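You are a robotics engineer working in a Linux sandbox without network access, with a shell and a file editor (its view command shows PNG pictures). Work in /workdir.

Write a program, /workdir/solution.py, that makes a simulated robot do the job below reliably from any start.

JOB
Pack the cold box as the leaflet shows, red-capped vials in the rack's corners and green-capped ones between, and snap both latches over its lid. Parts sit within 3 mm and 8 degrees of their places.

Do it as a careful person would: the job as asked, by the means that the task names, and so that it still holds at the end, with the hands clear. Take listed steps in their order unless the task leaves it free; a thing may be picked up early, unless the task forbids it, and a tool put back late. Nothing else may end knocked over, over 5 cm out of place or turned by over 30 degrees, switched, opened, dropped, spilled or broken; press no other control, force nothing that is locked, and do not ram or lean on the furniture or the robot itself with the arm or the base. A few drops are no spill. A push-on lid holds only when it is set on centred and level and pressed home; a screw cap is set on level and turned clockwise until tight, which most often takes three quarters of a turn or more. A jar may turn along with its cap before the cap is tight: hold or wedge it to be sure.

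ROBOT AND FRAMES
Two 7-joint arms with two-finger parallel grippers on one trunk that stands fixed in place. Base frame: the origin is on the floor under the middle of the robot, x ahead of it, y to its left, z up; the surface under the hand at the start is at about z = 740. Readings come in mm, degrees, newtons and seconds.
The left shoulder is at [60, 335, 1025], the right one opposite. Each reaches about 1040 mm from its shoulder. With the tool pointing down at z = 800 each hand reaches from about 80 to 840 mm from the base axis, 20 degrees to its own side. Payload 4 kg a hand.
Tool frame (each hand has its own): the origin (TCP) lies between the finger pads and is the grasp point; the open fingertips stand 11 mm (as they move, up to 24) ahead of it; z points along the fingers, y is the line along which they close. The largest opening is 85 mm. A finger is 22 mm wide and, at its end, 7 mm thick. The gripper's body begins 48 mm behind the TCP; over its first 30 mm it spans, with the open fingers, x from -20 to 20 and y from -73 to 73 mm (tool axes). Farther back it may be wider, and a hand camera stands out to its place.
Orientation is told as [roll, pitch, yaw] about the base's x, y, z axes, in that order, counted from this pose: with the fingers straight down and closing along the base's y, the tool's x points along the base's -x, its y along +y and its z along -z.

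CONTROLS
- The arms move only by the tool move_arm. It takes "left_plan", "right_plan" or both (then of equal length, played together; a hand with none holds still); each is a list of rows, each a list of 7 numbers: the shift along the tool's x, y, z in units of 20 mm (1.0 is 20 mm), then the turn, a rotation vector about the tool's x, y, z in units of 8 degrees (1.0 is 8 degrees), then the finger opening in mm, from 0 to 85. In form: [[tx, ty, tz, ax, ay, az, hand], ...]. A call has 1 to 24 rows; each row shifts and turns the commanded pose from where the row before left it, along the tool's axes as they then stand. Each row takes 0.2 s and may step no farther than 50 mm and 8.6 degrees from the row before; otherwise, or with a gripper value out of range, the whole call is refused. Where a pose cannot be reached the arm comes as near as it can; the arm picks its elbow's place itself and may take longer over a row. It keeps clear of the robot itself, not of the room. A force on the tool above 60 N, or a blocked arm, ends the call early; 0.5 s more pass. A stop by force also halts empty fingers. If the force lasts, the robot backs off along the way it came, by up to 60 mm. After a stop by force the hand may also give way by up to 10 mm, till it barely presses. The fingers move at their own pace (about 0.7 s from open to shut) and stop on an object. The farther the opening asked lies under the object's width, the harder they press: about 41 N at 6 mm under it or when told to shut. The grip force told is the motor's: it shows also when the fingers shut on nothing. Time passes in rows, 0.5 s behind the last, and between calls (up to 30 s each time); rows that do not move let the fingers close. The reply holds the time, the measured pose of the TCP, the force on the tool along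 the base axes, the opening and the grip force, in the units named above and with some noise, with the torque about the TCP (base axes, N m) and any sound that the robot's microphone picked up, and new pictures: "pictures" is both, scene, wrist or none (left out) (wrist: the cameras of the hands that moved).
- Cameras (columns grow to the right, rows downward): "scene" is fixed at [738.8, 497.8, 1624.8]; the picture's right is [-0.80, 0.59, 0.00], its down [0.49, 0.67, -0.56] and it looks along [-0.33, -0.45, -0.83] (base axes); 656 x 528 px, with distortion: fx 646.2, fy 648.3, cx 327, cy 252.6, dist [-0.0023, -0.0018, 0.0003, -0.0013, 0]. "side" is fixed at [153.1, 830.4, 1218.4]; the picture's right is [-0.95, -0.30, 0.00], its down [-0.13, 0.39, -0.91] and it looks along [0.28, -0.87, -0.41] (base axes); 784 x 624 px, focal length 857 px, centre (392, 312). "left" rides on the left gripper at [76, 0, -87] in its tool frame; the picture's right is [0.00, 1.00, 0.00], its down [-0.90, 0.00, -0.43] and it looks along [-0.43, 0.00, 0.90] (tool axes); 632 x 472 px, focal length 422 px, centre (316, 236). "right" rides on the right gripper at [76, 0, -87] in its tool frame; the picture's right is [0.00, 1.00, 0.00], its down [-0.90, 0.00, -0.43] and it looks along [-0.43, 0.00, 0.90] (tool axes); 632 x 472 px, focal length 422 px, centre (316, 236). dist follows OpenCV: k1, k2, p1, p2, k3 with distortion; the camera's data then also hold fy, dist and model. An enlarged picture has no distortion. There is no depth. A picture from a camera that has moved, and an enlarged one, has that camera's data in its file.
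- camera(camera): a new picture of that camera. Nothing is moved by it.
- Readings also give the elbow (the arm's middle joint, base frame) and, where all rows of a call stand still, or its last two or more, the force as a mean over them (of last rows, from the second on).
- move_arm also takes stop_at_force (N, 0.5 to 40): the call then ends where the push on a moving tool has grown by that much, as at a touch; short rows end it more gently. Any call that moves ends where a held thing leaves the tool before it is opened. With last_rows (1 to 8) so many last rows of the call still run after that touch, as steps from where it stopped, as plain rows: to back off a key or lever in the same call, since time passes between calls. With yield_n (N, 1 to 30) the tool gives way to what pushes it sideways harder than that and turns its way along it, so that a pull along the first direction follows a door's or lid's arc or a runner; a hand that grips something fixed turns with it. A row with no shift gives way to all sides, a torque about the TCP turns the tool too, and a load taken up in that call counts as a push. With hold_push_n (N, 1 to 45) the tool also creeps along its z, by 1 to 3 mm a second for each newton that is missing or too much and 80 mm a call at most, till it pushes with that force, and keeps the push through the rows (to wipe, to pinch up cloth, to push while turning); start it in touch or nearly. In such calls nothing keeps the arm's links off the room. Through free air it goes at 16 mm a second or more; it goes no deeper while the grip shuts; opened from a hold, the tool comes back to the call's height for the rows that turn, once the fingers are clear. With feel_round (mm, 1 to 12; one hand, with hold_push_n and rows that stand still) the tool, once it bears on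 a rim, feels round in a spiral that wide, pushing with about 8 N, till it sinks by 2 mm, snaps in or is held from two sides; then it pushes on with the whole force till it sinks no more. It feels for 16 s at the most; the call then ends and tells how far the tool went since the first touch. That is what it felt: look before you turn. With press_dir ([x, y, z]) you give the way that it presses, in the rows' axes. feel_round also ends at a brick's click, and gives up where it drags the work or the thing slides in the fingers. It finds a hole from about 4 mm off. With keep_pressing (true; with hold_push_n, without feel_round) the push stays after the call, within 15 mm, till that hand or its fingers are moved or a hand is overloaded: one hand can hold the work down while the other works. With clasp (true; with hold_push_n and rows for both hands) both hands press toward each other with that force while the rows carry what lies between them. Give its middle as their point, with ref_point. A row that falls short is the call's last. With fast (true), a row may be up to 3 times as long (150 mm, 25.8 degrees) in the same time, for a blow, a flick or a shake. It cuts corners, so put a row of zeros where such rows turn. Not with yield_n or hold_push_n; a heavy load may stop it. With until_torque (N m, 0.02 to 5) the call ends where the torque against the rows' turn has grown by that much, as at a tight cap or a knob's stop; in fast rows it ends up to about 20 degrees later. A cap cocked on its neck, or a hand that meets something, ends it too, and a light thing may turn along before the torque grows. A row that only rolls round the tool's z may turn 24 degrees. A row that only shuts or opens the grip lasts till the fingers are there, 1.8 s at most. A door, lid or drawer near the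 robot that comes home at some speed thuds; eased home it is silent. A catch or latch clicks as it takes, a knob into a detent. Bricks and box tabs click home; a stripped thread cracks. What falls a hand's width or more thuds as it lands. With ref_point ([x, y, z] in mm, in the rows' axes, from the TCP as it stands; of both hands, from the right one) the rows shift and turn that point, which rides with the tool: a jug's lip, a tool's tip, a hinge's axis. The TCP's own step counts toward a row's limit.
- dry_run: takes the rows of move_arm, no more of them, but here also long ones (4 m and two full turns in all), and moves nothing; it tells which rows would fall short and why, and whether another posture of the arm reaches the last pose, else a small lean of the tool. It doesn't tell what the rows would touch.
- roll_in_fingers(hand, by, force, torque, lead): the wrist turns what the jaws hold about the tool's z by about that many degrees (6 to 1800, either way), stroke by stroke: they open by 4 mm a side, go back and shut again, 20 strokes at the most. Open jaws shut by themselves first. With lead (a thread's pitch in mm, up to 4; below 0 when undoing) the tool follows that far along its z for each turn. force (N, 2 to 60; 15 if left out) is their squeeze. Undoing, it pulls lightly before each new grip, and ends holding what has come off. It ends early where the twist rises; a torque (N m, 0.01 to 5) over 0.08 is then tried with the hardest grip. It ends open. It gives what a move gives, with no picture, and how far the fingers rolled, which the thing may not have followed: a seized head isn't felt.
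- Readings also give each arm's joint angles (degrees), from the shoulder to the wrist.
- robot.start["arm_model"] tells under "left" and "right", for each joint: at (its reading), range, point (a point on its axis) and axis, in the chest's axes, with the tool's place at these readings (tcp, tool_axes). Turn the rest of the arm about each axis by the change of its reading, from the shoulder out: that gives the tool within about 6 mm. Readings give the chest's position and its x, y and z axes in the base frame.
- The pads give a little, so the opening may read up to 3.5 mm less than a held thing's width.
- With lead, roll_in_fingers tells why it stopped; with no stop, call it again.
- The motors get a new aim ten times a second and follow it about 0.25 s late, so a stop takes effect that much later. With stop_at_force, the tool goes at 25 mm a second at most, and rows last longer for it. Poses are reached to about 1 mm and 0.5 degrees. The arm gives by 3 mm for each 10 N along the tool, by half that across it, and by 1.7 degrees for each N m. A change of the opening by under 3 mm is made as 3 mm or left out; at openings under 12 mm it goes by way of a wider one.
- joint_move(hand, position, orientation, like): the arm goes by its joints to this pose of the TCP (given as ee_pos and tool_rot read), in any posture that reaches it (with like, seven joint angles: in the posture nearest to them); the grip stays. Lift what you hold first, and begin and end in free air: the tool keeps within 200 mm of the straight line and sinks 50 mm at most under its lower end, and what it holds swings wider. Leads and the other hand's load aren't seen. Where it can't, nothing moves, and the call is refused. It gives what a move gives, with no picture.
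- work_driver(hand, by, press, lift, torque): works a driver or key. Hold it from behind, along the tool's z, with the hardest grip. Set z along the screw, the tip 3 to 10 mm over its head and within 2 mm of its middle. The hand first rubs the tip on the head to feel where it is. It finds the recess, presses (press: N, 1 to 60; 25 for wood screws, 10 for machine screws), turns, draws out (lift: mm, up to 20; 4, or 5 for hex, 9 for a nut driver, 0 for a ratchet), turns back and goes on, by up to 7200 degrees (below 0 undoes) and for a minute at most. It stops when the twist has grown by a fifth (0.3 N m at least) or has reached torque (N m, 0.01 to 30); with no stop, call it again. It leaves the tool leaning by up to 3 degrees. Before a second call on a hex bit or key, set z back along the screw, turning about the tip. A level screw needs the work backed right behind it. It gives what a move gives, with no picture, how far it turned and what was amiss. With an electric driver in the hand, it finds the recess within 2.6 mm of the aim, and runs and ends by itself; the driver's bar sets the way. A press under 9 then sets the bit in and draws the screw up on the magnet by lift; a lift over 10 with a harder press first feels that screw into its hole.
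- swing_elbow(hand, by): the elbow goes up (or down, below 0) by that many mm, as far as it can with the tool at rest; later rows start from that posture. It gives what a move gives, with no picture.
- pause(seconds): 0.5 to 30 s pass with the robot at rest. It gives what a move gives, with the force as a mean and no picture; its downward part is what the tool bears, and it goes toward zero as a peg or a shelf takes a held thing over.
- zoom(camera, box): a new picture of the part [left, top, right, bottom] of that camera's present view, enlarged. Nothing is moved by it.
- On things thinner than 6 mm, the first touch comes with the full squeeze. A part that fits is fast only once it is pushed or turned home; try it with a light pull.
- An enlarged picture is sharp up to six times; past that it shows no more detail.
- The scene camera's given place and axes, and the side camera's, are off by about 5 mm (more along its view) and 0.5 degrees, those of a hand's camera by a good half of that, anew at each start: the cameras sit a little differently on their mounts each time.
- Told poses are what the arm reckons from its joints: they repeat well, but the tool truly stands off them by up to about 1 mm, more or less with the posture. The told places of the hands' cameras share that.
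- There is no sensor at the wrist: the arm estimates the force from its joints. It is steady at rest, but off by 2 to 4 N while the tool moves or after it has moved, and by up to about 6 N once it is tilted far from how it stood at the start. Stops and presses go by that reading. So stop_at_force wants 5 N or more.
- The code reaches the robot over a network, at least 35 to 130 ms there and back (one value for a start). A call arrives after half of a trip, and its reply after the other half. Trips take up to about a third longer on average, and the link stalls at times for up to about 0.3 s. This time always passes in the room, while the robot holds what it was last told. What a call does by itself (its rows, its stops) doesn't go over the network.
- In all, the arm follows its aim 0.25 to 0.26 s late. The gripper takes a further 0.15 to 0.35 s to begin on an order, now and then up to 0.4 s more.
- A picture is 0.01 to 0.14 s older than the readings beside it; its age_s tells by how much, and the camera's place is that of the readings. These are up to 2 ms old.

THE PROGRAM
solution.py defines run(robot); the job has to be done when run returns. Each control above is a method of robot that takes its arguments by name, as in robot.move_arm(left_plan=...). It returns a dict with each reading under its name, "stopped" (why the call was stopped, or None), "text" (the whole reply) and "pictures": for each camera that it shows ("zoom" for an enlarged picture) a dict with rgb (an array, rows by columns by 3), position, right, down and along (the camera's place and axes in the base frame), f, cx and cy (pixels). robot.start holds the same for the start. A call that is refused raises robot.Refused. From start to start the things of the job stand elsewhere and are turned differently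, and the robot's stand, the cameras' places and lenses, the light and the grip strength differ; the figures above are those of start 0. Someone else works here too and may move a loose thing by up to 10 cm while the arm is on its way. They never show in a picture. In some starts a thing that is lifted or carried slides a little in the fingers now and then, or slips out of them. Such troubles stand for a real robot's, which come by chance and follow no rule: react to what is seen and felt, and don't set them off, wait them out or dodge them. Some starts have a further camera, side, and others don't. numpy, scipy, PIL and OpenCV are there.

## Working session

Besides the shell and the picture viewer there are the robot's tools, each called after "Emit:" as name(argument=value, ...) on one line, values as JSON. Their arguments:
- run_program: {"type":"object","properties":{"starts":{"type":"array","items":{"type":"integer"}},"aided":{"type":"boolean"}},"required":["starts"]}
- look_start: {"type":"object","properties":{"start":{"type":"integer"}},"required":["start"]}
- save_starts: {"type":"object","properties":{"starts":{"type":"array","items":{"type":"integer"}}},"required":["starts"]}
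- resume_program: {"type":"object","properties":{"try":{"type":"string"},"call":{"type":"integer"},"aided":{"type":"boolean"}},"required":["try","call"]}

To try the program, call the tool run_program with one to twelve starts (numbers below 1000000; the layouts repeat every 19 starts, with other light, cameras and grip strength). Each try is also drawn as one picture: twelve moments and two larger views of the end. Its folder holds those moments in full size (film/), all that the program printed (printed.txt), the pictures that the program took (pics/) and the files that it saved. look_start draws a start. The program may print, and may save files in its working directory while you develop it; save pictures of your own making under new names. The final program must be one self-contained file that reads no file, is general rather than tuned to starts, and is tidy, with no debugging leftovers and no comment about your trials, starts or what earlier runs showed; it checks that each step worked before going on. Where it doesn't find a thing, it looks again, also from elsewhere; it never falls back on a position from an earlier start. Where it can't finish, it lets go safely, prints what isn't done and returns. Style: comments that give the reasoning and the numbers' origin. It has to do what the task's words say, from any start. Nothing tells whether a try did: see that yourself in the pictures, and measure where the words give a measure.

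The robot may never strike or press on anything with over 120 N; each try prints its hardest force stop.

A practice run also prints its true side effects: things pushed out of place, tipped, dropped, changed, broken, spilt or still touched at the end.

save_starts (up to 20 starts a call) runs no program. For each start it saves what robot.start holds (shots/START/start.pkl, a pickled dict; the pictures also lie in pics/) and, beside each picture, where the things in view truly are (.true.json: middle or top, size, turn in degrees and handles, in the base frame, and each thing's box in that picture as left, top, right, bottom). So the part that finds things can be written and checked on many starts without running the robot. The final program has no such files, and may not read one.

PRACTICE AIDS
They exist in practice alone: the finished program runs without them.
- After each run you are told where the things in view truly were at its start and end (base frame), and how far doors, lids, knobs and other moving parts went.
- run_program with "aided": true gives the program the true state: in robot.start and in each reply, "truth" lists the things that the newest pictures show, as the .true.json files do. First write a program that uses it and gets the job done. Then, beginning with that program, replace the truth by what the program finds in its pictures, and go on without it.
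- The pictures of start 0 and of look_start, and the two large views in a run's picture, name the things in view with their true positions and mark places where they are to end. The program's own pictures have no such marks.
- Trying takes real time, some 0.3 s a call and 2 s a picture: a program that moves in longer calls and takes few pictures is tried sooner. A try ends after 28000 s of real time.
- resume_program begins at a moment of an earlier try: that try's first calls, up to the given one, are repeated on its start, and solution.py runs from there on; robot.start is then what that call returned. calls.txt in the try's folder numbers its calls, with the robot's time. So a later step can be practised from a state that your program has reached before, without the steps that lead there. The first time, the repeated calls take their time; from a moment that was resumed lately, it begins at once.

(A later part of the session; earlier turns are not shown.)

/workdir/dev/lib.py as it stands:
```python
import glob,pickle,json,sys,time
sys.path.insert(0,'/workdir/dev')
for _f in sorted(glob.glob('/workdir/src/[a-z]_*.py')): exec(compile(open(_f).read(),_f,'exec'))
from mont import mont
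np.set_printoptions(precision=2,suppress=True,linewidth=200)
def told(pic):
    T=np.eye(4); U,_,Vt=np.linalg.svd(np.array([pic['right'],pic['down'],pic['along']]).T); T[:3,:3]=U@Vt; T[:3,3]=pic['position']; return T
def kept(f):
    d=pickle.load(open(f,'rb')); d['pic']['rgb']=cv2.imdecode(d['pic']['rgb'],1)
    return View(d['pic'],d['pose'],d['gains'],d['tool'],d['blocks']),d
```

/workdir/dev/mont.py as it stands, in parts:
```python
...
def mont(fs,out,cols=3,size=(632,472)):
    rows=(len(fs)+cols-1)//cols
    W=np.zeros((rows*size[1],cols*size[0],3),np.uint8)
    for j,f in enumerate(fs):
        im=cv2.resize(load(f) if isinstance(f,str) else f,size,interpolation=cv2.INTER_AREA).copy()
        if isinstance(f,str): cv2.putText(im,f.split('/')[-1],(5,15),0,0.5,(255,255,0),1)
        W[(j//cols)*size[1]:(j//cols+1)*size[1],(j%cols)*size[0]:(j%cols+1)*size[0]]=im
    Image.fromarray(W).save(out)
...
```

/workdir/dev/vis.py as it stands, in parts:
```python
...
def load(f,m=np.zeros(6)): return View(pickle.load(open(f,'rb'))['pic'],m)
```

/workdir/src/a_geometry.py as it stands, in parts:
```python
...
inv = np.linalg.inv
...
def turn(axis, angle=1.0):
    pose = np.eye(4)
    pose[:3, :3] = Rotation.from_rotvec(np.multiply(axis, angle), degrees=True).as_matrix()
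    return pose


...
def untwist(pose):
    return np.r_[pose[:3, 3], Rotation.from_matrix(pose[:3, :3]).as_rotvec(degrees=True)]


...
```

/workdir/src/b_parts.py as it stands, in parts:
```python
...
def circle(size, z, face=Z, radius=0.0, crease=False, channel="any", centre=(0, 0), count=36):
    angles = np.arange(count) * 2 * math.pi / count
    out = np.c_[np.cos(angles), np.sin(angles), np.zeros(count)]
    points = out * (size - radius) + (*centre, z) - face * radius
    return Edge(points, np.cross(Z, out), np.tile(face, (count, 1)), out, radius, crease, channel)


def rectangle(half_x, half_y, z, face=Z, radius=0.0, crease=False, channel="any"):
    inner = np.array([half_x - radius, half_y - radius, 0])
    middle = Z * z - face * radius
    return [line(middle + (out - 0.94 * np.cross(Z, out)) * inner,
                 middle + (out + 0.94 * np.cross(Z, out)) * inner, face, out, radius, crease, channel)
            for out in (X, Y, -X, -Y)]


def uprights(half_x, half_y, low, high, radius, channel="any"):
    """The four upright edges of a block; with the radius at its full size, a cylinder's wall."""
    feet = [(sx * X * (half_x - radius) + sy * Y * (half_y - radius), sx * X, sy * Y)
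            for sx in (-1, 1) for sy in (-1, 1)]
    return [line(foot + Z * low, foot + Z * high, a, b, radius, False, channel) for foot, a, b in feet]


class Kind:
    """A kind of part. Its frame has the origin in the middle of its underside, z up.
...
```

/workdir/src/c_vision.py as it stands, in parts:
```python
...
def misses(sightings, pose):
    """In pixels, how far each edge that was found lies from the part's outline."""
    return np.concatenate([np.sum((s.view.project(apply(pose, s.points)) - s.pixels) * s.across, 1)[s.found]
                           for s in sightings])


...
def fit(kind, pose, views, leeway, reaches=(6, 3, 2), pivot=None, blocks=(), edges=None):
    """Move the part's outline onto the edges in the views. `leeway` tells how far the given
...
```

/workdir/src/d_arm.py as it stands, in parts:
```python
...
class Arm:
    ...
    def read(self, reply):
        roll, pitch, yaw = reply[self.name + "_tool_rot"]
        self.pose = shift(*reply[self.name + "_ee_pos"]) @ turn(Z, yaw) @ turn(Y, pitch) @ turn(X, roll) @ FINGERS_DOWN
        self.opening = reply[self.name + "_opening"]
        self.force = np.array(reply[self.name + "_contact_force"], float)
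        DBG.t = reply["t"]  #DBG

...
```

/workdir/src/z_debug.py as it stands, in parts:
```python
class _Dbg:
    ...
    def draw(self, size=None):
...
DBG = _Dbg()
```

```bash
cd /workdir; cat src/e_job.py
```

```text
# ---------------------------------------------------------------- the job

# How a part is held: the hand's lean, and how far the pads stand off the part's axis to that side.
Hold = namedtuple("Hold", "lean offset")
UPRIGHT = Hold(0, 0)


def grasp_pose(kind, pose, yaw, hold):
    return (shift(*pose[:3, 3]) @ turn(Z, yaw) @ shift(hold.offset, 0, kind.tips) @ hand(0, hold.lean)
            @ shift(z=-fingertip(kind.width)))


class Job:
    def __init__(self, robot):
        self.robot = robot
        self.left, self.right = Arm(robot, "left"), Arm(robot, "right")
        self.box = None
        self.loose = {kind: [] for kind in PARTS}      # where the parts on the table were last seen
        self.packed = {kind: [] for kind in PARTS}     # poses in the box's frame

    # ------------------------------------------------------------ finding the box

    def above(self, below=25.0):
        """The TCP's height at which what hangs that far below it clears the box by 22 mm."""
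        return self.box[2, 3] + RIM + 22 + below

    def park(self, arm):
        """Off to the arm's own side, where it sees that half of the mat and is out of the other's way."""
        goal = shift(np.clip(self.box[0, 3] - 70, 380, 520), self.box[1, 3] + 330 * arm.side, 1060) @ hand(90 * arm.side)
        if norm(goal[:3, 3] - arm.pose[:3, 3]) > 20:
            arm.travel(goal, self.above())

    def use(self, arm):
        self.park(self.right if arm is self.left else self.left)
        return arm

    def find_box(self):
        """Roughly, from the fixed cameras or, failing that, by sweeping the left hand over the table."""
        ground = 748.0      # the table at about 740 and its mat; calibration measures it

        def views():
            for name in ("scene", "side"):
                if name in self.robot.start["pictures"]:
                    picture = self.robot.start["pictures"][name]
                    pose = shift(*picture["position"])
                    pose[:3, :3] = np.array([picture[axis] for axis in ("right", "down", "along")]).T
                    yield View(picture, pose, white_balance(picture["rgb"]))
            self.right.move(shift(420, -420, 1080) @ hand(-90))
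            for x, y in ((480, 60), (480, -80), (380, 200), (560, 200), (380, 0)):
                self.left.move(shift(x, y, 1080) @ hand(0, 0))
                yield self.left.look()

        for view in views():
            for found in detect(view, BOX, ground, (520, 0), 420):
                DBG.snap("box"); DBG.log("box", found.pose[:3, 3], yaw_of(found.pose), found[1:])  #DBG
                self.box = shift(*found.pose[:2, 3], ground) @ turn(Z, wrap(yaw_of(found.pose), 90))
                return
        raise Trouble("the cold box was not found")

    def calibrate(self, arm):
        """Find the camera's true mount and the box's pose from four views of the liner's rim.
        The leans all bring the wrist toward the shoulder, so a far box stays in reach."""
        self.use(arm)
        for _ in range(3):
            views, poses = [], []
            for yaw, lean, distance in ((90, 12, 270), (0, -12, 240), (90, 0, 225), (180, 15, 235)):
                arm.travel(arm.pose_to_see(apply(self.box, (0, 0, LINER)), yaw * arm.side, lean, distance), self.above())
                if not views:
                    arm.gains = white_balance(arm.look().picture["rgb"])
                view = arm.look()
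                DBG.keep("cal", view)  #DBG
                for found in detect(view, BOX, self.box[2, 3], self.box[:2, 3], 260):
                    views.append(view)
                    poses.append(found.pose @ turn(Z, wrap(yaw_of(found.pose), 90) - yaw_of(found.pose)))
                    self.box = shift(*poses[-1][:2, 3], self.box[2, 3]) @ turn(Z, yaw_of(poses[-1]))
            if len(views) == 4 and self.solve_mount(arm, views, poses):
                return
        raise Trouble(f"the {arm.name} camera could not be calibrated")

    def solve_mount(self, arm, views, poses):
        sightings = [sight(view, BOX, pose, 2.5) for view, pose in zip(views, poses)]

        def box_at(p):
            return self.box @ shift(*p[6:9]) @ turn(Z, p[9])

        def residuals(p):
            for view in views:
                view.pose = view.tool @ NOMINAL_MOUNT @ twist(p[:6])
            # Glare and blur change the rim's apparent size a little, so that is free too.
            scale = np.diag([1 + p[10] / 100, 1 + p[10] / 100, 1, 1])
            return np.r_[misses(sightings, box_at(p) @ scale), p[:6] / (9, 9, 9, 1, 1, 1), p[10] * 10]

        solved = least_squares(residuals, np.full(11, 0.01), loss="soft_l1", f_scale=0.4)
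        DBG.log("mount", arm.name, solved.x.round(2).tolist(), np.percentile(abs(solved.fun), [50, 90]).round(2).tolist(), box_at(solved.x)[:3, 3])  #DBG
        # Views that disagree mean that the box was moved between them.
        if np.percentile(abs(solved.fun), 90) > 1.2:
            return False
        arm.mount = NOMINAL_MOUNT @ twist(solved.x[:6])
        arm.box = self.box = box_at(solved.x)
        return True

    def refit_box(self, arm, view, blocks=()):
        """Update the box's pose from a view; gives whether the box is in it where it was thought to be."""
        found = fit(BOX, arm.box, [view], level_leeway(BOX, 2), (5, 2), blocks=blocks)
        DBG.snap("box"); DBG.log("box refit", untwist(inv(arm.box) @ found.pose)[[0, 1, 5]].round(2).tolist(), np.round(found[1:], 2).tolist())  #DBG
        if found.quality < 0.7 or found.seen < 20:
            return False
        arm.box = self.box = found.pose
        return True

    # ------------------------------------------------------------ finding the parts

    def note_parts(self, view, kinds=PARTS):
        """Bring the list of loose parts up to date with a view; gives those seen in it."""
        blocks, seen = BOX.blocks(self.box), {}
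        middle = view.eye + view.pose[:3, 2] * (self.box[2, 3] - view.eye[2]) / view.pose[2, 2]
        span = min(380, 0.9 * (view.eye[2] - self.box[2, 3]))
        for kind in kinds:
            wanted = kind.count - len(self.packed[kind])
            seen[kind] = [f.pose for f in detect(view, kind, self.box[2, 3], middle, span, blocks)] if wanted else []
            # A part that this view doesn't show is still an obstacle, unless it has turned up elsewhere.
            rest = [pose for pose in self.loose[kind] if all(apart(pose, new) > 14 for new in seen[kind])]
            rest.sort(key=lambda pose: bool(view.sees(apply(pose, [(0, 0, kind.height)]), blocks, 20)[0]))
            self.loose[kind] = (seen[kind] + rest)[:wanted]
        return seen

    def look_down_on(self, arm, point, distance):
        """A view from straight above the point, in whichever way the arm can get there."""
        for lean in (15, 5, -5):
            for yaw in (90, 45, 135, 0, 180):
                goal = arm.pose_to_see(point, yaw * arm.side, lean, distance)
                if arm.reaches(goal):
                    arm.travel(goal, self.above())
                    return arm.look()
        raise Trouble(f"the {arm.name} arm cannot look at {np.round(point[:2])}")

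    def survey(self, arm):
        for x, y in ((-120, 110), (-50, 290)):
            view = self.look_down_on(arm, apply(self.box, (x, y * arm.side, 0)), 390)
            self.note_parts(view)
            DBG.keep("survey", view)  #DBG
        DBG.log("survey", {k.name: [(*p[:3, 3].round().tolist(), round(yaw_of(p))) for p in v] for k, v in self.loose.items()})  #DBG

    def locate(self, arm, kind, choose):
        """Look at the part that `choose` takes from those known; gives its pose."""
        for attempt in range(4):
            if attempt or not self.loose[kind]:
                self.survey(arm)
            if self.loose[kind]:
                known = choose(self.loose[kind])
                view = self.look_down_on(arm, known[:3, 3], 270)
                DBG.keep("look", view, kind=kind.name)  #DBG
                seen = [pose for pose in self.note_parts(view)[kind] if apart(pose, known) < 60]
                if seen:
                    return min(seen, key=lambda pose: apart(pose, known)), view
        raise Trouble(f"no {kind.name} was found")

    # ------------------------------------------------------------ taking a part

    def clearance(self, kind, pose, grasp):
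        """How far the open gripper stays from everything but the part, on its way down."""
        points = apply(grasp, gripper_points(kind.width + 12))
        things = [(BOX, self.box), (LEAFLET, self.box @ LEAFLET_AT)]
        things += [(k, p) for k in PARTS for p in self.loose[k] if k is not kind or apart(p, pose) > 14]
        return min(k.distance(p, points) for k, p in things)

    def best_grasp(self, arm, kind, pose, holds):
        """The hand's yaw and hold with the most room; of those with 12 mm, the one nearest to its present yaw."""
        yaws = yaw_of(pose) + np.array([0, 180]) if kind is PACK else np.arange(0, 360, 15)
        options = []
        for hold in holds:
            for yaw in yaws:
                grasp = grasp_pose(kind, pose, yaw, hold)
                if arm.reaches(grasp) and arm.reaches(shift(z=130) @ grasp):
                    room = self.clearance(kind, pose, grasp)
                    options.append((min(room, 12) - abs(arm.yaw(grasp) - arm.yaw(arm.pose)) / 60, room, yaw, hold))
        if not options or max(options)[1] < 0:
            raise Trouble(f"there is no room to take the {kind.name}")
        DBG.log("grasp", kind.name, pose[:3, 3], round(yaw_of(pose), 1), max(options)[1:])  #DBG
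        return max(options)[2:]

    def take(self, arm, kind, holds, choose):
        """Find a part and close the fingers on it. Gives its pose in the tool frame and the hold."""
        for _ in range(5):
            pose, first = self.locate(arm, kind, choose)
            yaw, hold = self.best_grasp(arm, kind, pose, holds)
            arm.order = kind.width + 12
            # Someone may move it while the arm is on its way: look again from just above and from beside it.
            views, blocks = [first], BOX.blocks(self.box)
            for rise in (kind.height - kind.tips + 22, 0):
                goal = shift(z=rise) @ grasp_pose(kind, pose, yaw, hold)
                if rise:
                    arm.travel(goal, self.above())
                elif not arm.move(goal, step=5, touch=10):
                    break
                views.append(arm.look())
                found = fit(kind, pose, views[-1:], level_leeway(kind, 2), blocks=blocks)
                DBG.snap("pick"); DBG.log("pick", rise, found.pose[:3, 3], round(yaw_of(found.pose), 1), np.round(found[1:], 2).tolist())  #DBG
                DBG.keep("pick", views[-1], kind=kind.name, item=found.pose)  #DBG
                if found.quality < 0.5 or apart(found.pose, pose) > 5:
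                    break
                pose = fit(kind, found.pose, views, level_leeway(kind, 2, 3), (3, 2), blocks=blocks).pose
                DBG.log("   all", pose[:3, 3], round(yaw_of(pose), 1))  #DBG
            else:
                arm.settle(grasp_pose(kind, pose, yaw, hold), (0, 0, fingertip(kind.width)), 0.7)
                arm.grip(0)
                DBG.log("closed", arm.opening, arm.force)  #DBG
                if abs(arm.opening - kind.width) < 4:
                    arm.holding = kind
                    self.loose[kind] = [p for p in self.loose[kind] if apart(p, pose) > 14]
                    # Closing brings the part to the middle between the pads.
                    held = inv(arm.pose) @ pose
                    return shift(y=-apply(held, (0, 0, kind.tips + 3))[1]) @ held, hold
                arm.grip(kind.width + 12)
            arm.move(shift(z=self.above() - arm.pose[2, 3]) @ arm.pose)
        raise Trouble(f"the {kind.name} could not be taken")

    def lift(self, arm, kind, held):
        """Raise the part above the box; one that lies under an open latch is drawn out first."""
        pose, goals = arm.pose @ held, [shift(z=12) @ arm.pose]
        half_x, half_y = kind.solids[0][:2]
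        outline = np.vstack([edge.points for edge in rectangle(half_x, half_y, 0)])
        away = self.box[:3, 1] * np.sign(apply(inv(self.box), pose[:3, 3])[1])
        if kind in (COVER, LID):
            way = next(d for d in range(0, 120, 4) if BOX.distance(self.box, apply(pose, outline) + d * away) > 8)
            goals += [shift(*(way * away)) @ goals[0]] * (way > 0)
        arm.move(*goals, step=8)
        arm.move(shift(z=self.box[2, 3] + RIM + 22 - (arm.pose @ held)[2, 3]) @ arm.pose, step=25)

    def inspect(self, arm, kind, held, tag):  #DBG
        view = arm.look()  #DBG
        DBG.keep(tag, view, kind=kind.name, held=held, box=arm.box)  #DBG
        if kind in (RED, GREEN, LOGGER):  #DBG
            pts = apply(arm.pose @ held, [(a * (kind.size + 8), b * (kind.size + 8), z) for a in (-1, 1) for b in (-1, 1) for z in (-4, kind.height + 2)])  #DBG
            DBG.keep(tag + "z", arm.look_closer(view, pts), kind=kind.name, held=held, box=arm.box)  #DBG
        f = fit(kind, arm.pose @ held, [view], (3, .3, 3, .5, 4, 4), pivot=arm.pose @ shift(z=fingertip(kind.width) - 4))  #DBG
        DBG.snap(tag); DBG.log(tag, untwist(inv(arm.pose @ held) @ f.pose), np.round(f[1:], 2).tolist(), arm.opening)  #DBG
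        return view  #DBG

    # ------------------------------------------------------------ putting it in

    def facing(self, arm, kind, seat, held, yaw):
        """Of the turns at which the part fits its seat, the one that brings the hand nearest to this yaw."""
        lacking = wrap(yaw - yaw_of(seat @ inv(held)))
        return seat @ turn(Z, lacking - wrap(lacking, kind.period) if kind.period else lacking)

    def lower(self, arm, held, seat, gaps, short=0.0):
        """Let the part down to its seat, lining it up 3 mm above each narrow gap."""
        for height in gaps:
            goal = shift(z=height + 3) @ seat @ inv(held)
            if not arm.move(goal, step=5, touch=8):
                return False
            arm.settle(goal, held[:3, 3])
        arm.move(shift(z=seat[2, 3] + short - (arm.pose @ held)[2, 3]) @ arm.pose, step=3, touch=7)
        DBG.log("lowered", untwist(inv(seat) @ arm.pose @ held), arm.force)  #DBG
        return (arm.pose @ held)[2, 3] - seat[2, 3] < short + 2

    def let_go(self, arm, kind):
        arm.holding = None
        arm.grip(kind.width + 4.5)
        arm.move(shift(z=15) @ arm.pose, shift(z=max(30, self.above() - arm.pose[2, 3])) @ arm.pose, step=25)

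    def put(self, arm, kind, held, seat, yaw, gaps, short=0.0):
        self.inspect(arm, kind, held, "grasped")  #DBG
        self.lift(arm, kind, held)
        for _ in range(3):
            target = self.facing(arm, kind, arm.box @ seat, held, yaw)
            hover = shift(z=arm.box[2, 3] + RIM + 22 - target[2, 3]) @ target @ inv(held)
            arm.travel(hover, hover[2, 3])
            view = self.inspect(arm, kind, held, "hover")  #DBG
            self.refit_box(arm, view, kind.blocks(arm.pose @ held))
            if kind in (RED, GREEN):
                found = fit(RACK, arm.box @ self.packed[RACK][0], [view], level_leeway(RACK, 1.5), (4, 2), blocks=kind.blocks(arm.pose @ held) + self.walls(arm) + [b for k in (RED, GREEN, PACK) for p in self.packed[k] for b in k.blocks(arm.box @ p)])
                DBG.snap("rack"); DBG.log("rack", untwist(inv(arm.box) @ found.pose), np.round(found[1:], 2).tolist())  #DBG
                target = found.pose @ inv(shift(z=FLOOR)) @ seat
            elif kind is LOGGER:
                found = fit(COVER, arm.box @ self.packed[COVER][0], [view], level_leeway(COVER, 1.5, 1.5), (4, 2), blocks=kind.blocks(arm.pose @ held) + self.walls(arm), edges=COVER.edges[:2])
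                DBG.snap("cover"); DBG.log("cover", untwist(inv(arm.box) @ found.pose), np.round(found[1:], 2).tolist())  #DBG
                target = found.pose @ shift(z=PLATE)
            else:
                target = arm.box @ seat
            target = self.facing(arm, kind, target, held, yaw)
            if self.lower(arm, held, target, gaps, short):
                self.inspect(arm, kind, held, "seated")  #DBG
                self.let_go(arm, kind)
                self.packed[kind].append(seat)
                return
            self.inspect(arm, kind, held, "blocked")  #DBG
            arm.move(shift(z=hover[2, 3] - arm.pose[2, 3]) @ arm.pose, step=15)
        raise Trouble(f"the {kind.name} did not go in")

    def walls(self, arm):
        return [block(arm.box @ turn(Z, yaw), (63.5, 83), (-83, 83), (0, RIM)) for yaw in range(0, 360, 90)]

    # ------------------------------------------------------------ the steps

    def holds_for(self, arm, outward, lean, offset):
        """The two ways to lean toward the box's middle over a place that lies in the direction `outward`."""
        ways = {Hold(lean, offset): outward + 180, Hold(-lean, -offset): outward}
        return {hold: yaw for hold, yaw in ways.items() if -15 < arm.side * arm.yaw(hand(yaw)) < 235}

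    def pack_coolant(self):
        arm = self.use(self.left)
        for outward in (90, 0, 180, 270):
            holds = self.holds_for(arm, yaw_of(self.box) + outward, 8, 4)
            held, hold = self.take(arm, PACK, holds, lambda poses: min(poses, key=lambda p: norm(p[:3, 3] - arm.shoulder)))
            self.put(arm, PACK, held, turn(Z, outward) @ shift(SLOT, 0, FLOOR), holds[hold],
                     (RIM - FLOOR, POSTS - FLOOR, GUIDES - FLOOR), -0.5)

    def pack_rack(self):
        arm = self.use(self.left)
        held, _ = self.take(arm, RACK, [UPRIGHT], lambda poses: poses[0])
        self.put(arm, RACK, held, shift(z=FLOOR), 90, (GUIDES - FLOOR,), -0.5)

    def pack_vials(self, arm, kind, directions, lean, offset):
        self.use(arm)
        for outward in directions:
            holds = self.holds_for(arm, yaw_of(self.box) + outward, lean, offset)
            held, hold = self.take(arm, kind, holds, lambda poses: max(poses, key=lambda p: apart(p, self.box)))
            x, y = PITCH * np.round(turn(Z, outward)[:2, 0])
            self.put(arm, kind, held, shift(x, y, FLOOR + HOLE_FLOOR), holds[hold], (RACK_TOP - HOLE_FLOOR,), 5)

    def pack_cover(self):
        arm = self.use(self.left)
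        held, _ = self.take(arm, COVER, [UPRIGHT], lambda poses: poses[0])
        self.put(arm, COVER, held, shift(z=POSTS), 90, (RIM - POSTS,), -0.5)

    def pack_logger(self):
        arm = self.use(self.right)
        held, _ = self.take(arm, LOGGER, [UPRIGHT], lambda poses: poses[0])
        self.put(arm, LOGGER, held, shift(z=POSTS + PLATE), -90, (RING_TOP - PLATE,), -0.5)

    def pack_lid(self):
        arm = self.use(self.right)
        held, _ = self.take(arm, LID, [UPRIGHT], lambda poses: poses[0])
        self.put(arm, LID, held, shift(z=RIM - PLUG), -90, (PLUG,), -0.5)

    def work(self):
        self.find_box()
        for arm in (self.right, self.left):
            self.calibrate(arm)
            self.survey(arm)
        self.pack_coolant()
        self.pack_rack()
        self.pack_vials(self.right, RED, (45, 135, 225, 315), 15, 5)
        self.pack_vials(self.left, GREEN, (0, 90, 180, 270), 8, 0)
        self.pack_cover()
        self.pack_logger()
        self.pack_lid()
        self.park(self.right)


def run(robot):
    try:
        Job(robot).work()
    except Trouble as trouble:
        print("Not done:", trouble)
```

```bash
cd /workdir; ls runs/; ls runs/009_start0 | head -100; cat runs/009_start0/log.txt | cut -c1-260; cat dev/mont.py
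```

```text
002_start0
003_start0
004_start0
005_start0
006_start0
008_start0
009_start0
calls.txt
film
film.png
fit001.jpg
fit002.jpg
fit003.jpg
fit004.jpg
fit005.jpg
fit006.jpg
fit007.jpg
fit008.jpg
fit009.jpg
fit010.jpg
fit011.jpg
fit012.jpg
fit013.jpg
log.txt
pics
printed.txt
solution.py
v001_cal.pkl
v002_cal.pkl
v003_cal.pkl
v004_cal.pkl
v005_survey.pkl
v006_survey.pkl
v007_cal.pkl
v008_cal.pkl
v009_cal.pkl
v010_cal.pkl
v011_survey.pkl
v012_survey.pkl
v013_look.pkl
v014_pick.pkl
v015_pick.pkl
v016_grasped.pkl
v017_hover.pkl
v018_blocked.pkl
v019_hover.pkl
v020_blocked.pkl
v021_hover.pkl
v022_blocked.pkl
[0 0s] box [532.2  19.5 751.9] 0.9550007443665932 (1.0, 96, np.float64(1.2166782231755426))
[10 23s] mount right [0.14, 1.27, 0.39, 0.25, 0.16, -0.33, -0.24, -0.65, -0.33, 0.4, 0.01] [0.08, 0.21] [525.4  16.3 747.7]
[14 33s] survey {'coolant pack': [], 'vial rack': [(367.0, 14.0, 749.0, 1)], 'red-capped vial': [(417.0, -123.0, 747.0, 0), (370.0, -118.0, 746.0, 0), (354.0, -71.0, 746.0, 0), (402.0, -59.0, 748.0, 0)], 'green-capped vial': [], 'inner cover': [], 'temperature
[24 55s] mount left [-2.13, 0.21, -3.7, 0.26, 0.32, -0.03, 1.55, 0.76, 0.12, 0.1, -0.01] [0.13, 0.33] [525.3  16.1 747.8]
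[28 66s] survey {'coolant pack': [(386.0, 195.0, 746.0, -89), (385.0, 248.0, 746.0, -89), (383.0, 355.0, 747.0, -89), (384.0, 301.0, 747.0, -89)], 'vial rack': [(368.0, 14.0, 748.0, 1)], 'red-capped vial': [(417.0, -123.0, 747.0, 0), (370.0, -118.0, 746.0, 0),
[30 71s] grasp coolant pack [385.2 354.8 747.5] -89.0 (np.float64(26.34937236747851), np.float64(90.98185716847757), Hold(lean=-8, offset=-4))
[32 75s] pick 31.5 [385.2 355.7 747.5] -89.9 [0.83, 53.0, 0.17]
[32 75s]    all [385.2 354.9 747.8] -89.1
[34 78s] pick 0 [385.1 355.8 747.8] -89.4 [0.82, 46.0, 0.21]
[34 78s]    all [385.1 355.5 747.5] -90.1
[34 78s] settled 0 [-0.1  0.2  0.3] [-0.  -0.  -0.1]
[35 79s] closed 14.7 [ 0.2 -1.8  0.6]
[36 80s] grasped [-1.1 -0.  -0.1 -0.3  1.  -0.3] [0.93, 51.0, 0.32] 14.7
[40 87s] hover [0.1 0.4 0.1 0.2 0.1 0.8] [0.76, 41.0, 0.32] 14.7
[40 87s] box refit [0.65, -0.44, 0.01] [1.0, 40.0, 0.28]
[42 89s] settled 1 [-0.2 -0.2 -0.5] [ 0.  -0.1  0. ]
[44 92s] settled 1 [-0.2  0.   0.1] [ 0.  -0.1  0. ]
[54 100s] settled 9 [ 0.  -0.4  0.2] [ 0.2  0.2 -0.3]
[55 102s] STOP stopped in row 4 (left hand): the force on the tool changed by as much as was asked; the commanded pose now lies on the row's line, as far along as the tool got [] [525.   61.8 886. ] [-1.4 -0.6  0.9] 14.7
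[55 102s] lowered [-0.5 -0.  38.8  0.1  0.2 -0.2] [-1.4 -0.6  0.9]
[56 102s] blocked [ 1.2  0.6 -0.2  0.1 -0.5 -3. ] [0.94, 51.0, 0.29] 14.7
[59 106s] hover [ 1.3  0.6 -0.4  0.2 -0.8 -2.9] [0.8, 44.0, 0.3] 14.7
[59 106s] box refit [0.2, 0.51, 0.04] [1.0, 39.0, 0.31]
[64 110s] settled 4 [-0.   0.   0.5] [0.1 0.  0.1]
[65 112s] settled 0 [-0.   0.1 -0.3] [0.1 0.  0.1]
[69 117s] settled 3 [ 0.2 -0.1 -0. ] [ 0.5 -0.   0.1]
[70 118s] STOP stopped in row 4 (left hand): the force on the tool changed by as much as was asked; the commanded pose now lies on the row's line, as far along as the tool got [] [525.5  62.3 886.2] [-1.6 -1.  -1.7] 14.7
[70 118s] lowered [-0.2 -0.2 39.  -0.2 -0.   0.2] [-1.6 -1.  -1.7]
[71 119s] blocked [ 1.3  0.7 -0.2  0.2 -0.6 -3.1] [0.96, 52.0, 0.28] 14.7
[74 123s] hover [ 0.9  0.7 -0.4  0.2 -0.4 -2.6] [0.87, 48.0, 0.31] 14.7
[74 123s] box refit [0.02, 0.0, -0.04] [1.0, 39.0, 0.31]
[82 129s] settled 7 [0.1 0.4 0.7] [-0.1  0.4  0.1]
[86 134s] settled 3 [-0.1  0.3 -0. ] [0.1 0.  0.1]
[92 140s] settled 5 [ 0.   0.4 -0.5] [-0.1 -0.4 -0.1]
[93 141s] STOP stopped in row 4 (left hand): the force on the tool changed by as much as was asked; the commanded pose now lies on the row's line, as far along as the tool got [] [525.5  62.6 885.8] [-2.8 -3.4 -1.2] 14.7
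[93 141s] lowered [ 0.4  0.1 38.5  0.  -0.6  0. ] [-2.8 -3.4 -1.2]
[94 142s] blocked [ 1.4  0.7 -0.2  0.2 -0.7 -3.1] [0.98, 53.0, 0.28] 14.7
import sys,pickle,numpy as np,cv2
from PIL import Image
def load(f):
    if f.endswith('.pkl'): return pickle.load(open(f,'rb'))['pic']['rgb']
    return np.array(Image.open(f).convert('RGB'))
def mont(fs,out,cols=3,size=(632,472)):
    rows=(len(fs)+cols-1)//cols
    W=np.zeros((rows*size[1],cols*size[0],3),np.uint8)
    for j,f in enumerate(fs):
        im=cv2.resize(load(f) if isinstance(f,str) else f,size,interpolation=cv2.INTER_AREA).copy()
        if isinstance(f,str): cv2.putText(im,f.split('/')[-1],(5,15),0,0.5,(255,255,0),1)
        W[(j//cols)*size[1]:(j//cols+1)*size[1],(j%cols)*size[0]:(j%cols+1)*size[0]]=im
    Image.fromarray(W).save(out)
if __name__=='__main__':
    cols=int(sys.argv[2]); sc=float(sys.argv[3])
    mont(sys.argv[4:],sys.argv[1],cols,(int(632*sc),int(472*sc)))
```

```bash
cd /workdir; python3 - <<'E'
exec(open('dev/lib.py').read())
mont(sorted(glob.glob('runs/009_start0/fit0*.jpg'))[1:13],'/tmp/m.png',4,(400,400))
E
```

```text
(no output)
```

View /tmp/m.png

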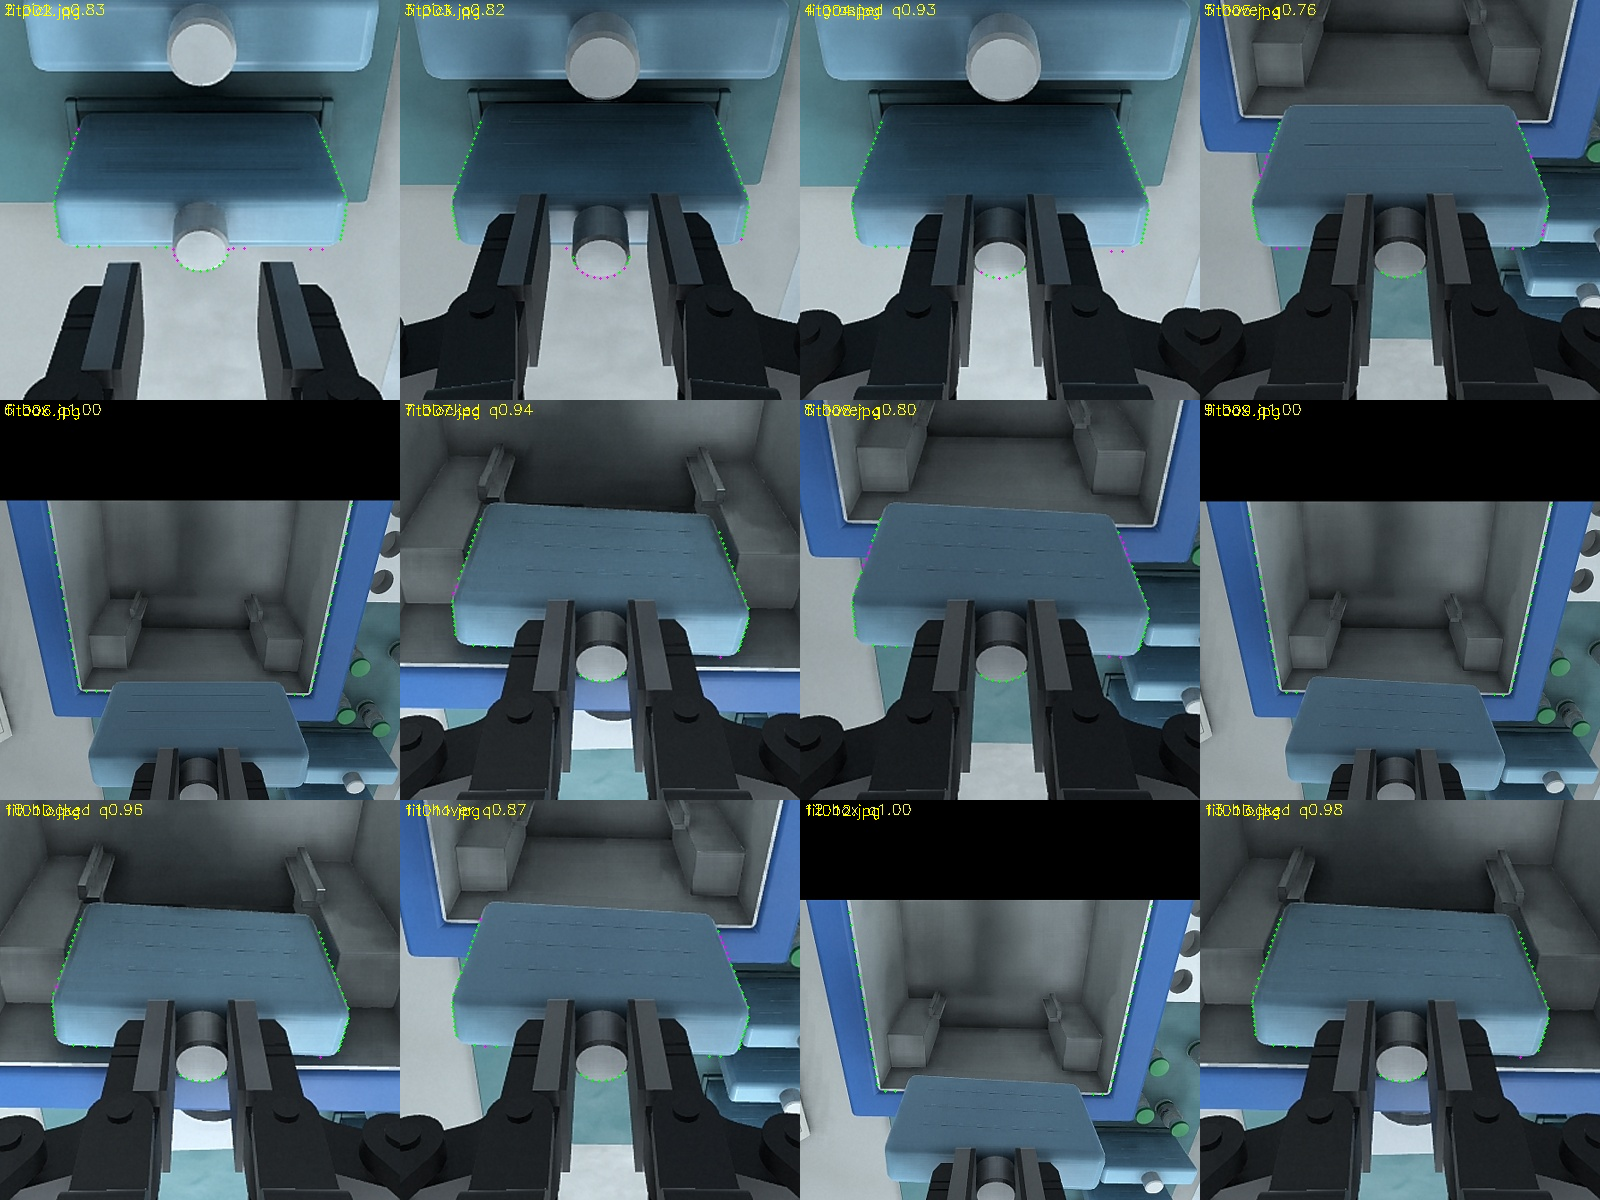

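```bash
cd /workdir; python3 - <<'E'
exec(open('dev/lib.py').read())
ims=[]
for f in ['v016_grasped','v017_hover','v018_blocked','v022_blocked']:
    v,d=kept(f'runs/009_start0/{f}.pkl')
    im=v.picture['rgb'][200:440,160:480]
    im=np.clip((im/255.)**0.7*255,0,255).astype(np.uint8)
    ims.append(cv2.resize(im,(960,720),interpolation=cv2.INTER_CUBIC))
mont(ims,'/tmp/m.png',2,(960,720))
E
```

```text
(no output)
```

View /tmp/m.png

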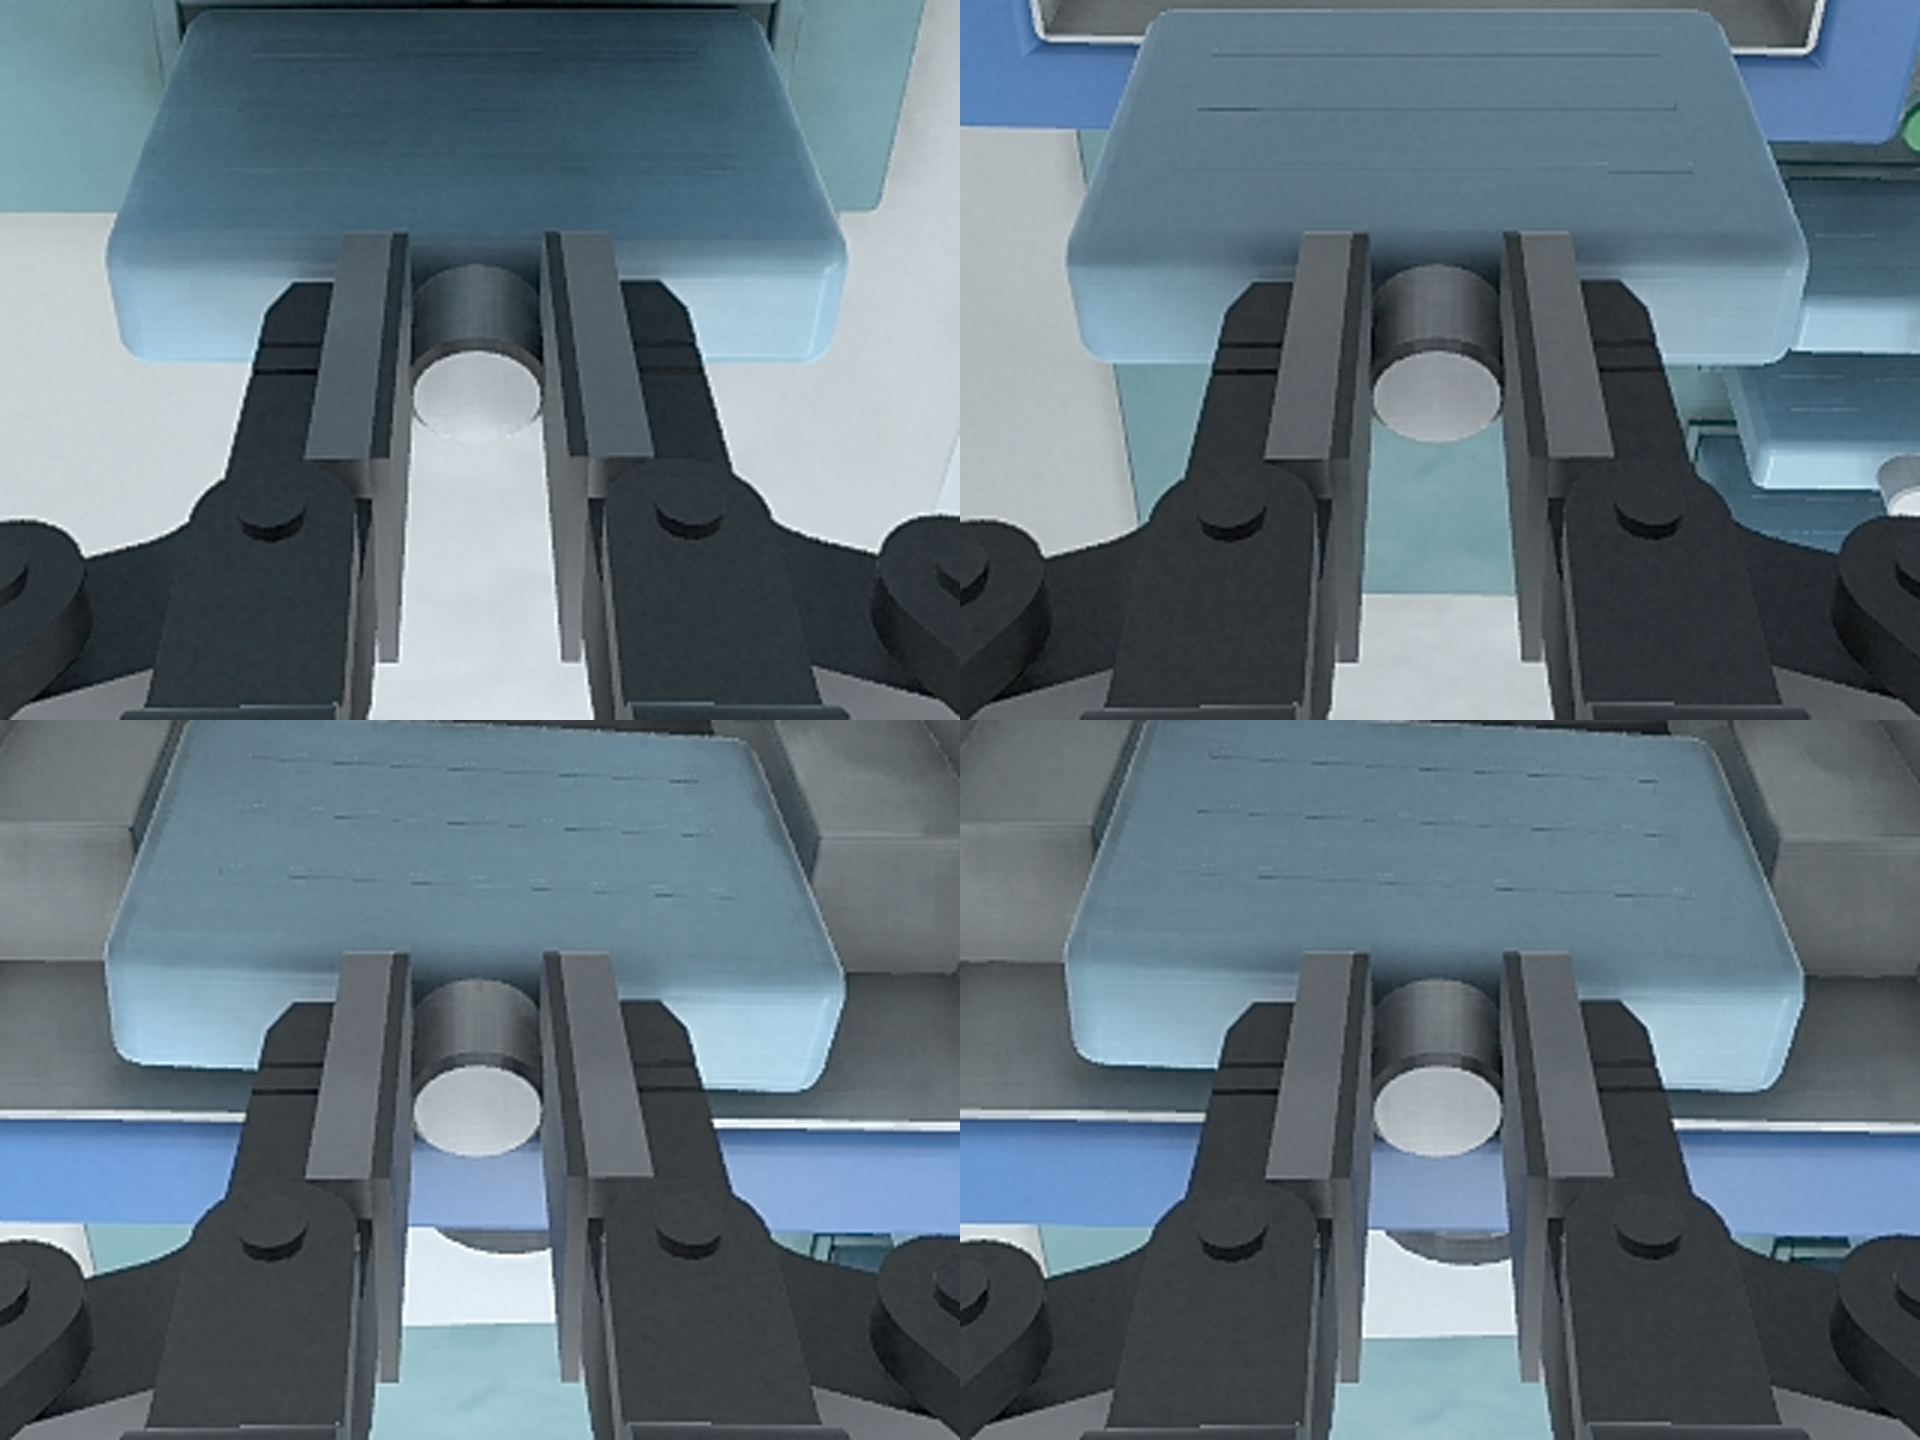

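```bash
cd /workdir; cat > dev/fit_pack.py <<'E'
exec(open('/workdir/dev/lib.py').read())
R='/workdir/runs/009_start0/'
def mk(p):
    hx,hy,top,r,cr,ct,bot=p
    return Kind("p",[(9.5,41,0,top),(cr,cr,cr,ct)],180,rectangle(hx,hy,top,Z,r)+uprights(hx,hy,8,top-r-1,r)+rectangle(hx,hy,bot,-Z,r)+[circle(cr,ct,Z,1,count=24)],None,stem_hides=True)
static=[kept(R+f)[0] for f in ('v013_look.pkl','v014_pick.pkl','v015_pick.pkl')]
P0=kept(R+'v015_pick.pkl')[1]['item']
groups=[(static,P0,(1,1,1,0,0,2))]
for f in ('v017_hover','v018_blocked','v019_hover','v020_blocked','v022_blocked'):
    v,d=kept(R+f+'.pkl'); groups.append(([v],v.tool@d['held']@turn(Z,-3 if f>'v018' else 0),(2,1,2,1,2,3)))
def cost(p,show=False):
    k=mk(p); c=[]
    for views,P,lee in groups:
        f=fit(k,P,views,lee,(5,3,2))
        m=misses(DBG.last[2],f.pose); c.append(np.sum(np.minimum(m**2,1))+ (sum(len(s.found) for s in DBG.last[2])-len(m))*0.5)
        c[-1]/=sum(len(s.found) for s in DBG.last[2])
        if show: print(untwist(inv(P)@f.pose),np.round(f[1:],2),round(c[-1],3)); ims.append(DBG.draw())
    return 3*c[0]+sum(c[1:])
p=np.array([9.5,41,56,3,7.3,68,0.])
best=cost(p)
for step in (1,.5,.25):
  for it in range(2):
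    for i in (2,3,4,5,0):
        for s in (1,-1):
            while True:
                q=p.copy(); q[i]+=s*step*(0.4 if i in(0,4) else 1); c=cost(q)
                if c<best-1e-4: p,best=q,c
                else: break
    print(p,best)
ims=[]; cost(p,True); mont(ims,'/tmp/m.png',3,(400,400))
E
python3 dev/fit_pack.py
```

```text
[ 9.5 41.  56.   4.   7.3 68.   0. ] 1.1444652350808047
[ 9.5 41.  56.   4.   7.3 68.   0. ] 1.1444652350808047
[ 9.7 41.  56.   4.   7.3 68.   0. ] 1.1215236189373694
[ 9.7 41.  56.   4.5  7.1 68.   0. ] 1.0786510569499723
[ 9.7 41.  56.   4.5  7.1 68.   0. ] 1.0786510569499723
[ 9.7 41.  56.   4.5  7.1 68.   0. ] 1.0786510569499723
[1.12 0.08 0.62 0.   0.   0.37] [  0.92 244.     0.08] 0.221
[ 1.27  0.19  1.35 -0.17 -0.05  1.15] [ 0.85 66.    0.22] 0.178
[ 1.93  0.85  1.05  0.31 -0.16  0.27] [ 0.97 76.    0.2 ] 0.039
[ 1.99  0.88  0.88  0.44 -0.43  0.23] [ 0.87 68.    0.23] 0.153
[ 1.98  0.87  1.05  0.33 -0.22  0.21] [ 0.99 77.    0.2 ] 0.03
[ 2.12  0.93  1.06  0.38 -0.34  0.12] [ 1.  78.   0.2] 0.017
```

```bash
cd /workdir; python3 - <<'E'
import json,glob,collections
S=collections.defaultdict(set)
for f in glob.glob('shots/*/pics/*scene*.true.json'):
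    d=json.load(open(f))
    things=d if isinstance(d,list) else d.get('things',d)
    for t in things:
        S[t['name']].add(tuple(round(x) for x in t['size']))
for k,v in S.items(): print(k,sorted(v)[:4],len(v))
print(things[:2])
E
sed -i 's/^p=np.array.*/p=np.array([9.5,41,56,4.5,7.1,68,0.])/; s/for i in (2,3,4,5,0)/for i in (2,3,4,5)/; s/for step in (1,.5,.25)/for step in (.5,.25)/' dev/fit_pack.py; python3 dev/fit_pack.py
```

```text
blue cold box [(184, 166, 115)] 1
coolant pack [(82, 19, 68)] 1
white vial rack [(79, 79, 64)] 1
red-capped vial [(16, 16, 38)] 1
green-capped vial [(16, 16, 38)] 1
grey inner cover [(126, 126, 12)] 1
yellow temperature logger [(46, 46, 16)] 1
[{'name': 'blue cold box', 'centre': [527.0, -75.0, 805.0], 'size': [184.0, 166.0, 115.0], 'yaw': -89.0, 'tilt': 0, 'foot_top_z': [748.0, 863.0], 'box': [258, 219, 391, 360]}, {'name': 'coolant pack', 'centre': [382.0, 262.0, 782.0], 'size': [82.0, 19.0, 68.0], 'yaw': 1.0, 'tilt': 0, 'foot_top_z': [748.0, 816.0], 'box': [363, 141, 397, 179]}]
[ 9.5 41.  56.   4.   7.3 68.   0. ] 1.1444652350808047
[ 9.5 41.  56.   4.   7.3 68.   0. ] 1.1444652350808047
[ 9.5  41.   56.25  4.25  7.4  68.    0.  ] 1.067138719595098
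[ 9.5  41.   56.25  4.25  7.4  68.    0.  ] 1.067138719595098
[1.14 0.09 0.36 0.   0.   0.35] [  0.92 249.     0.08] 0.212
[ 1.17  0.19  1.   -0.14 -0.04  1.16] [ 0.86 67.    0.22] 0.165
[ 1.84  0.86  0.7   0.33 -0.12  0.31] [ 0.97 77.    0.2 ] 0.05
[ 1.87  0.91  0.5   0.49 -0.39  0.24] [ 0.9  71.    0.23] 0.146
[ 1.89  0.88  0.7   0.34 -0.17  0.24] [ 0.99 78.    0.2 ] 0.04
[ 2.04  0.94  0.71  0.39 -0.3   0.14] [ 1.  79.   0.2] 0.029
```

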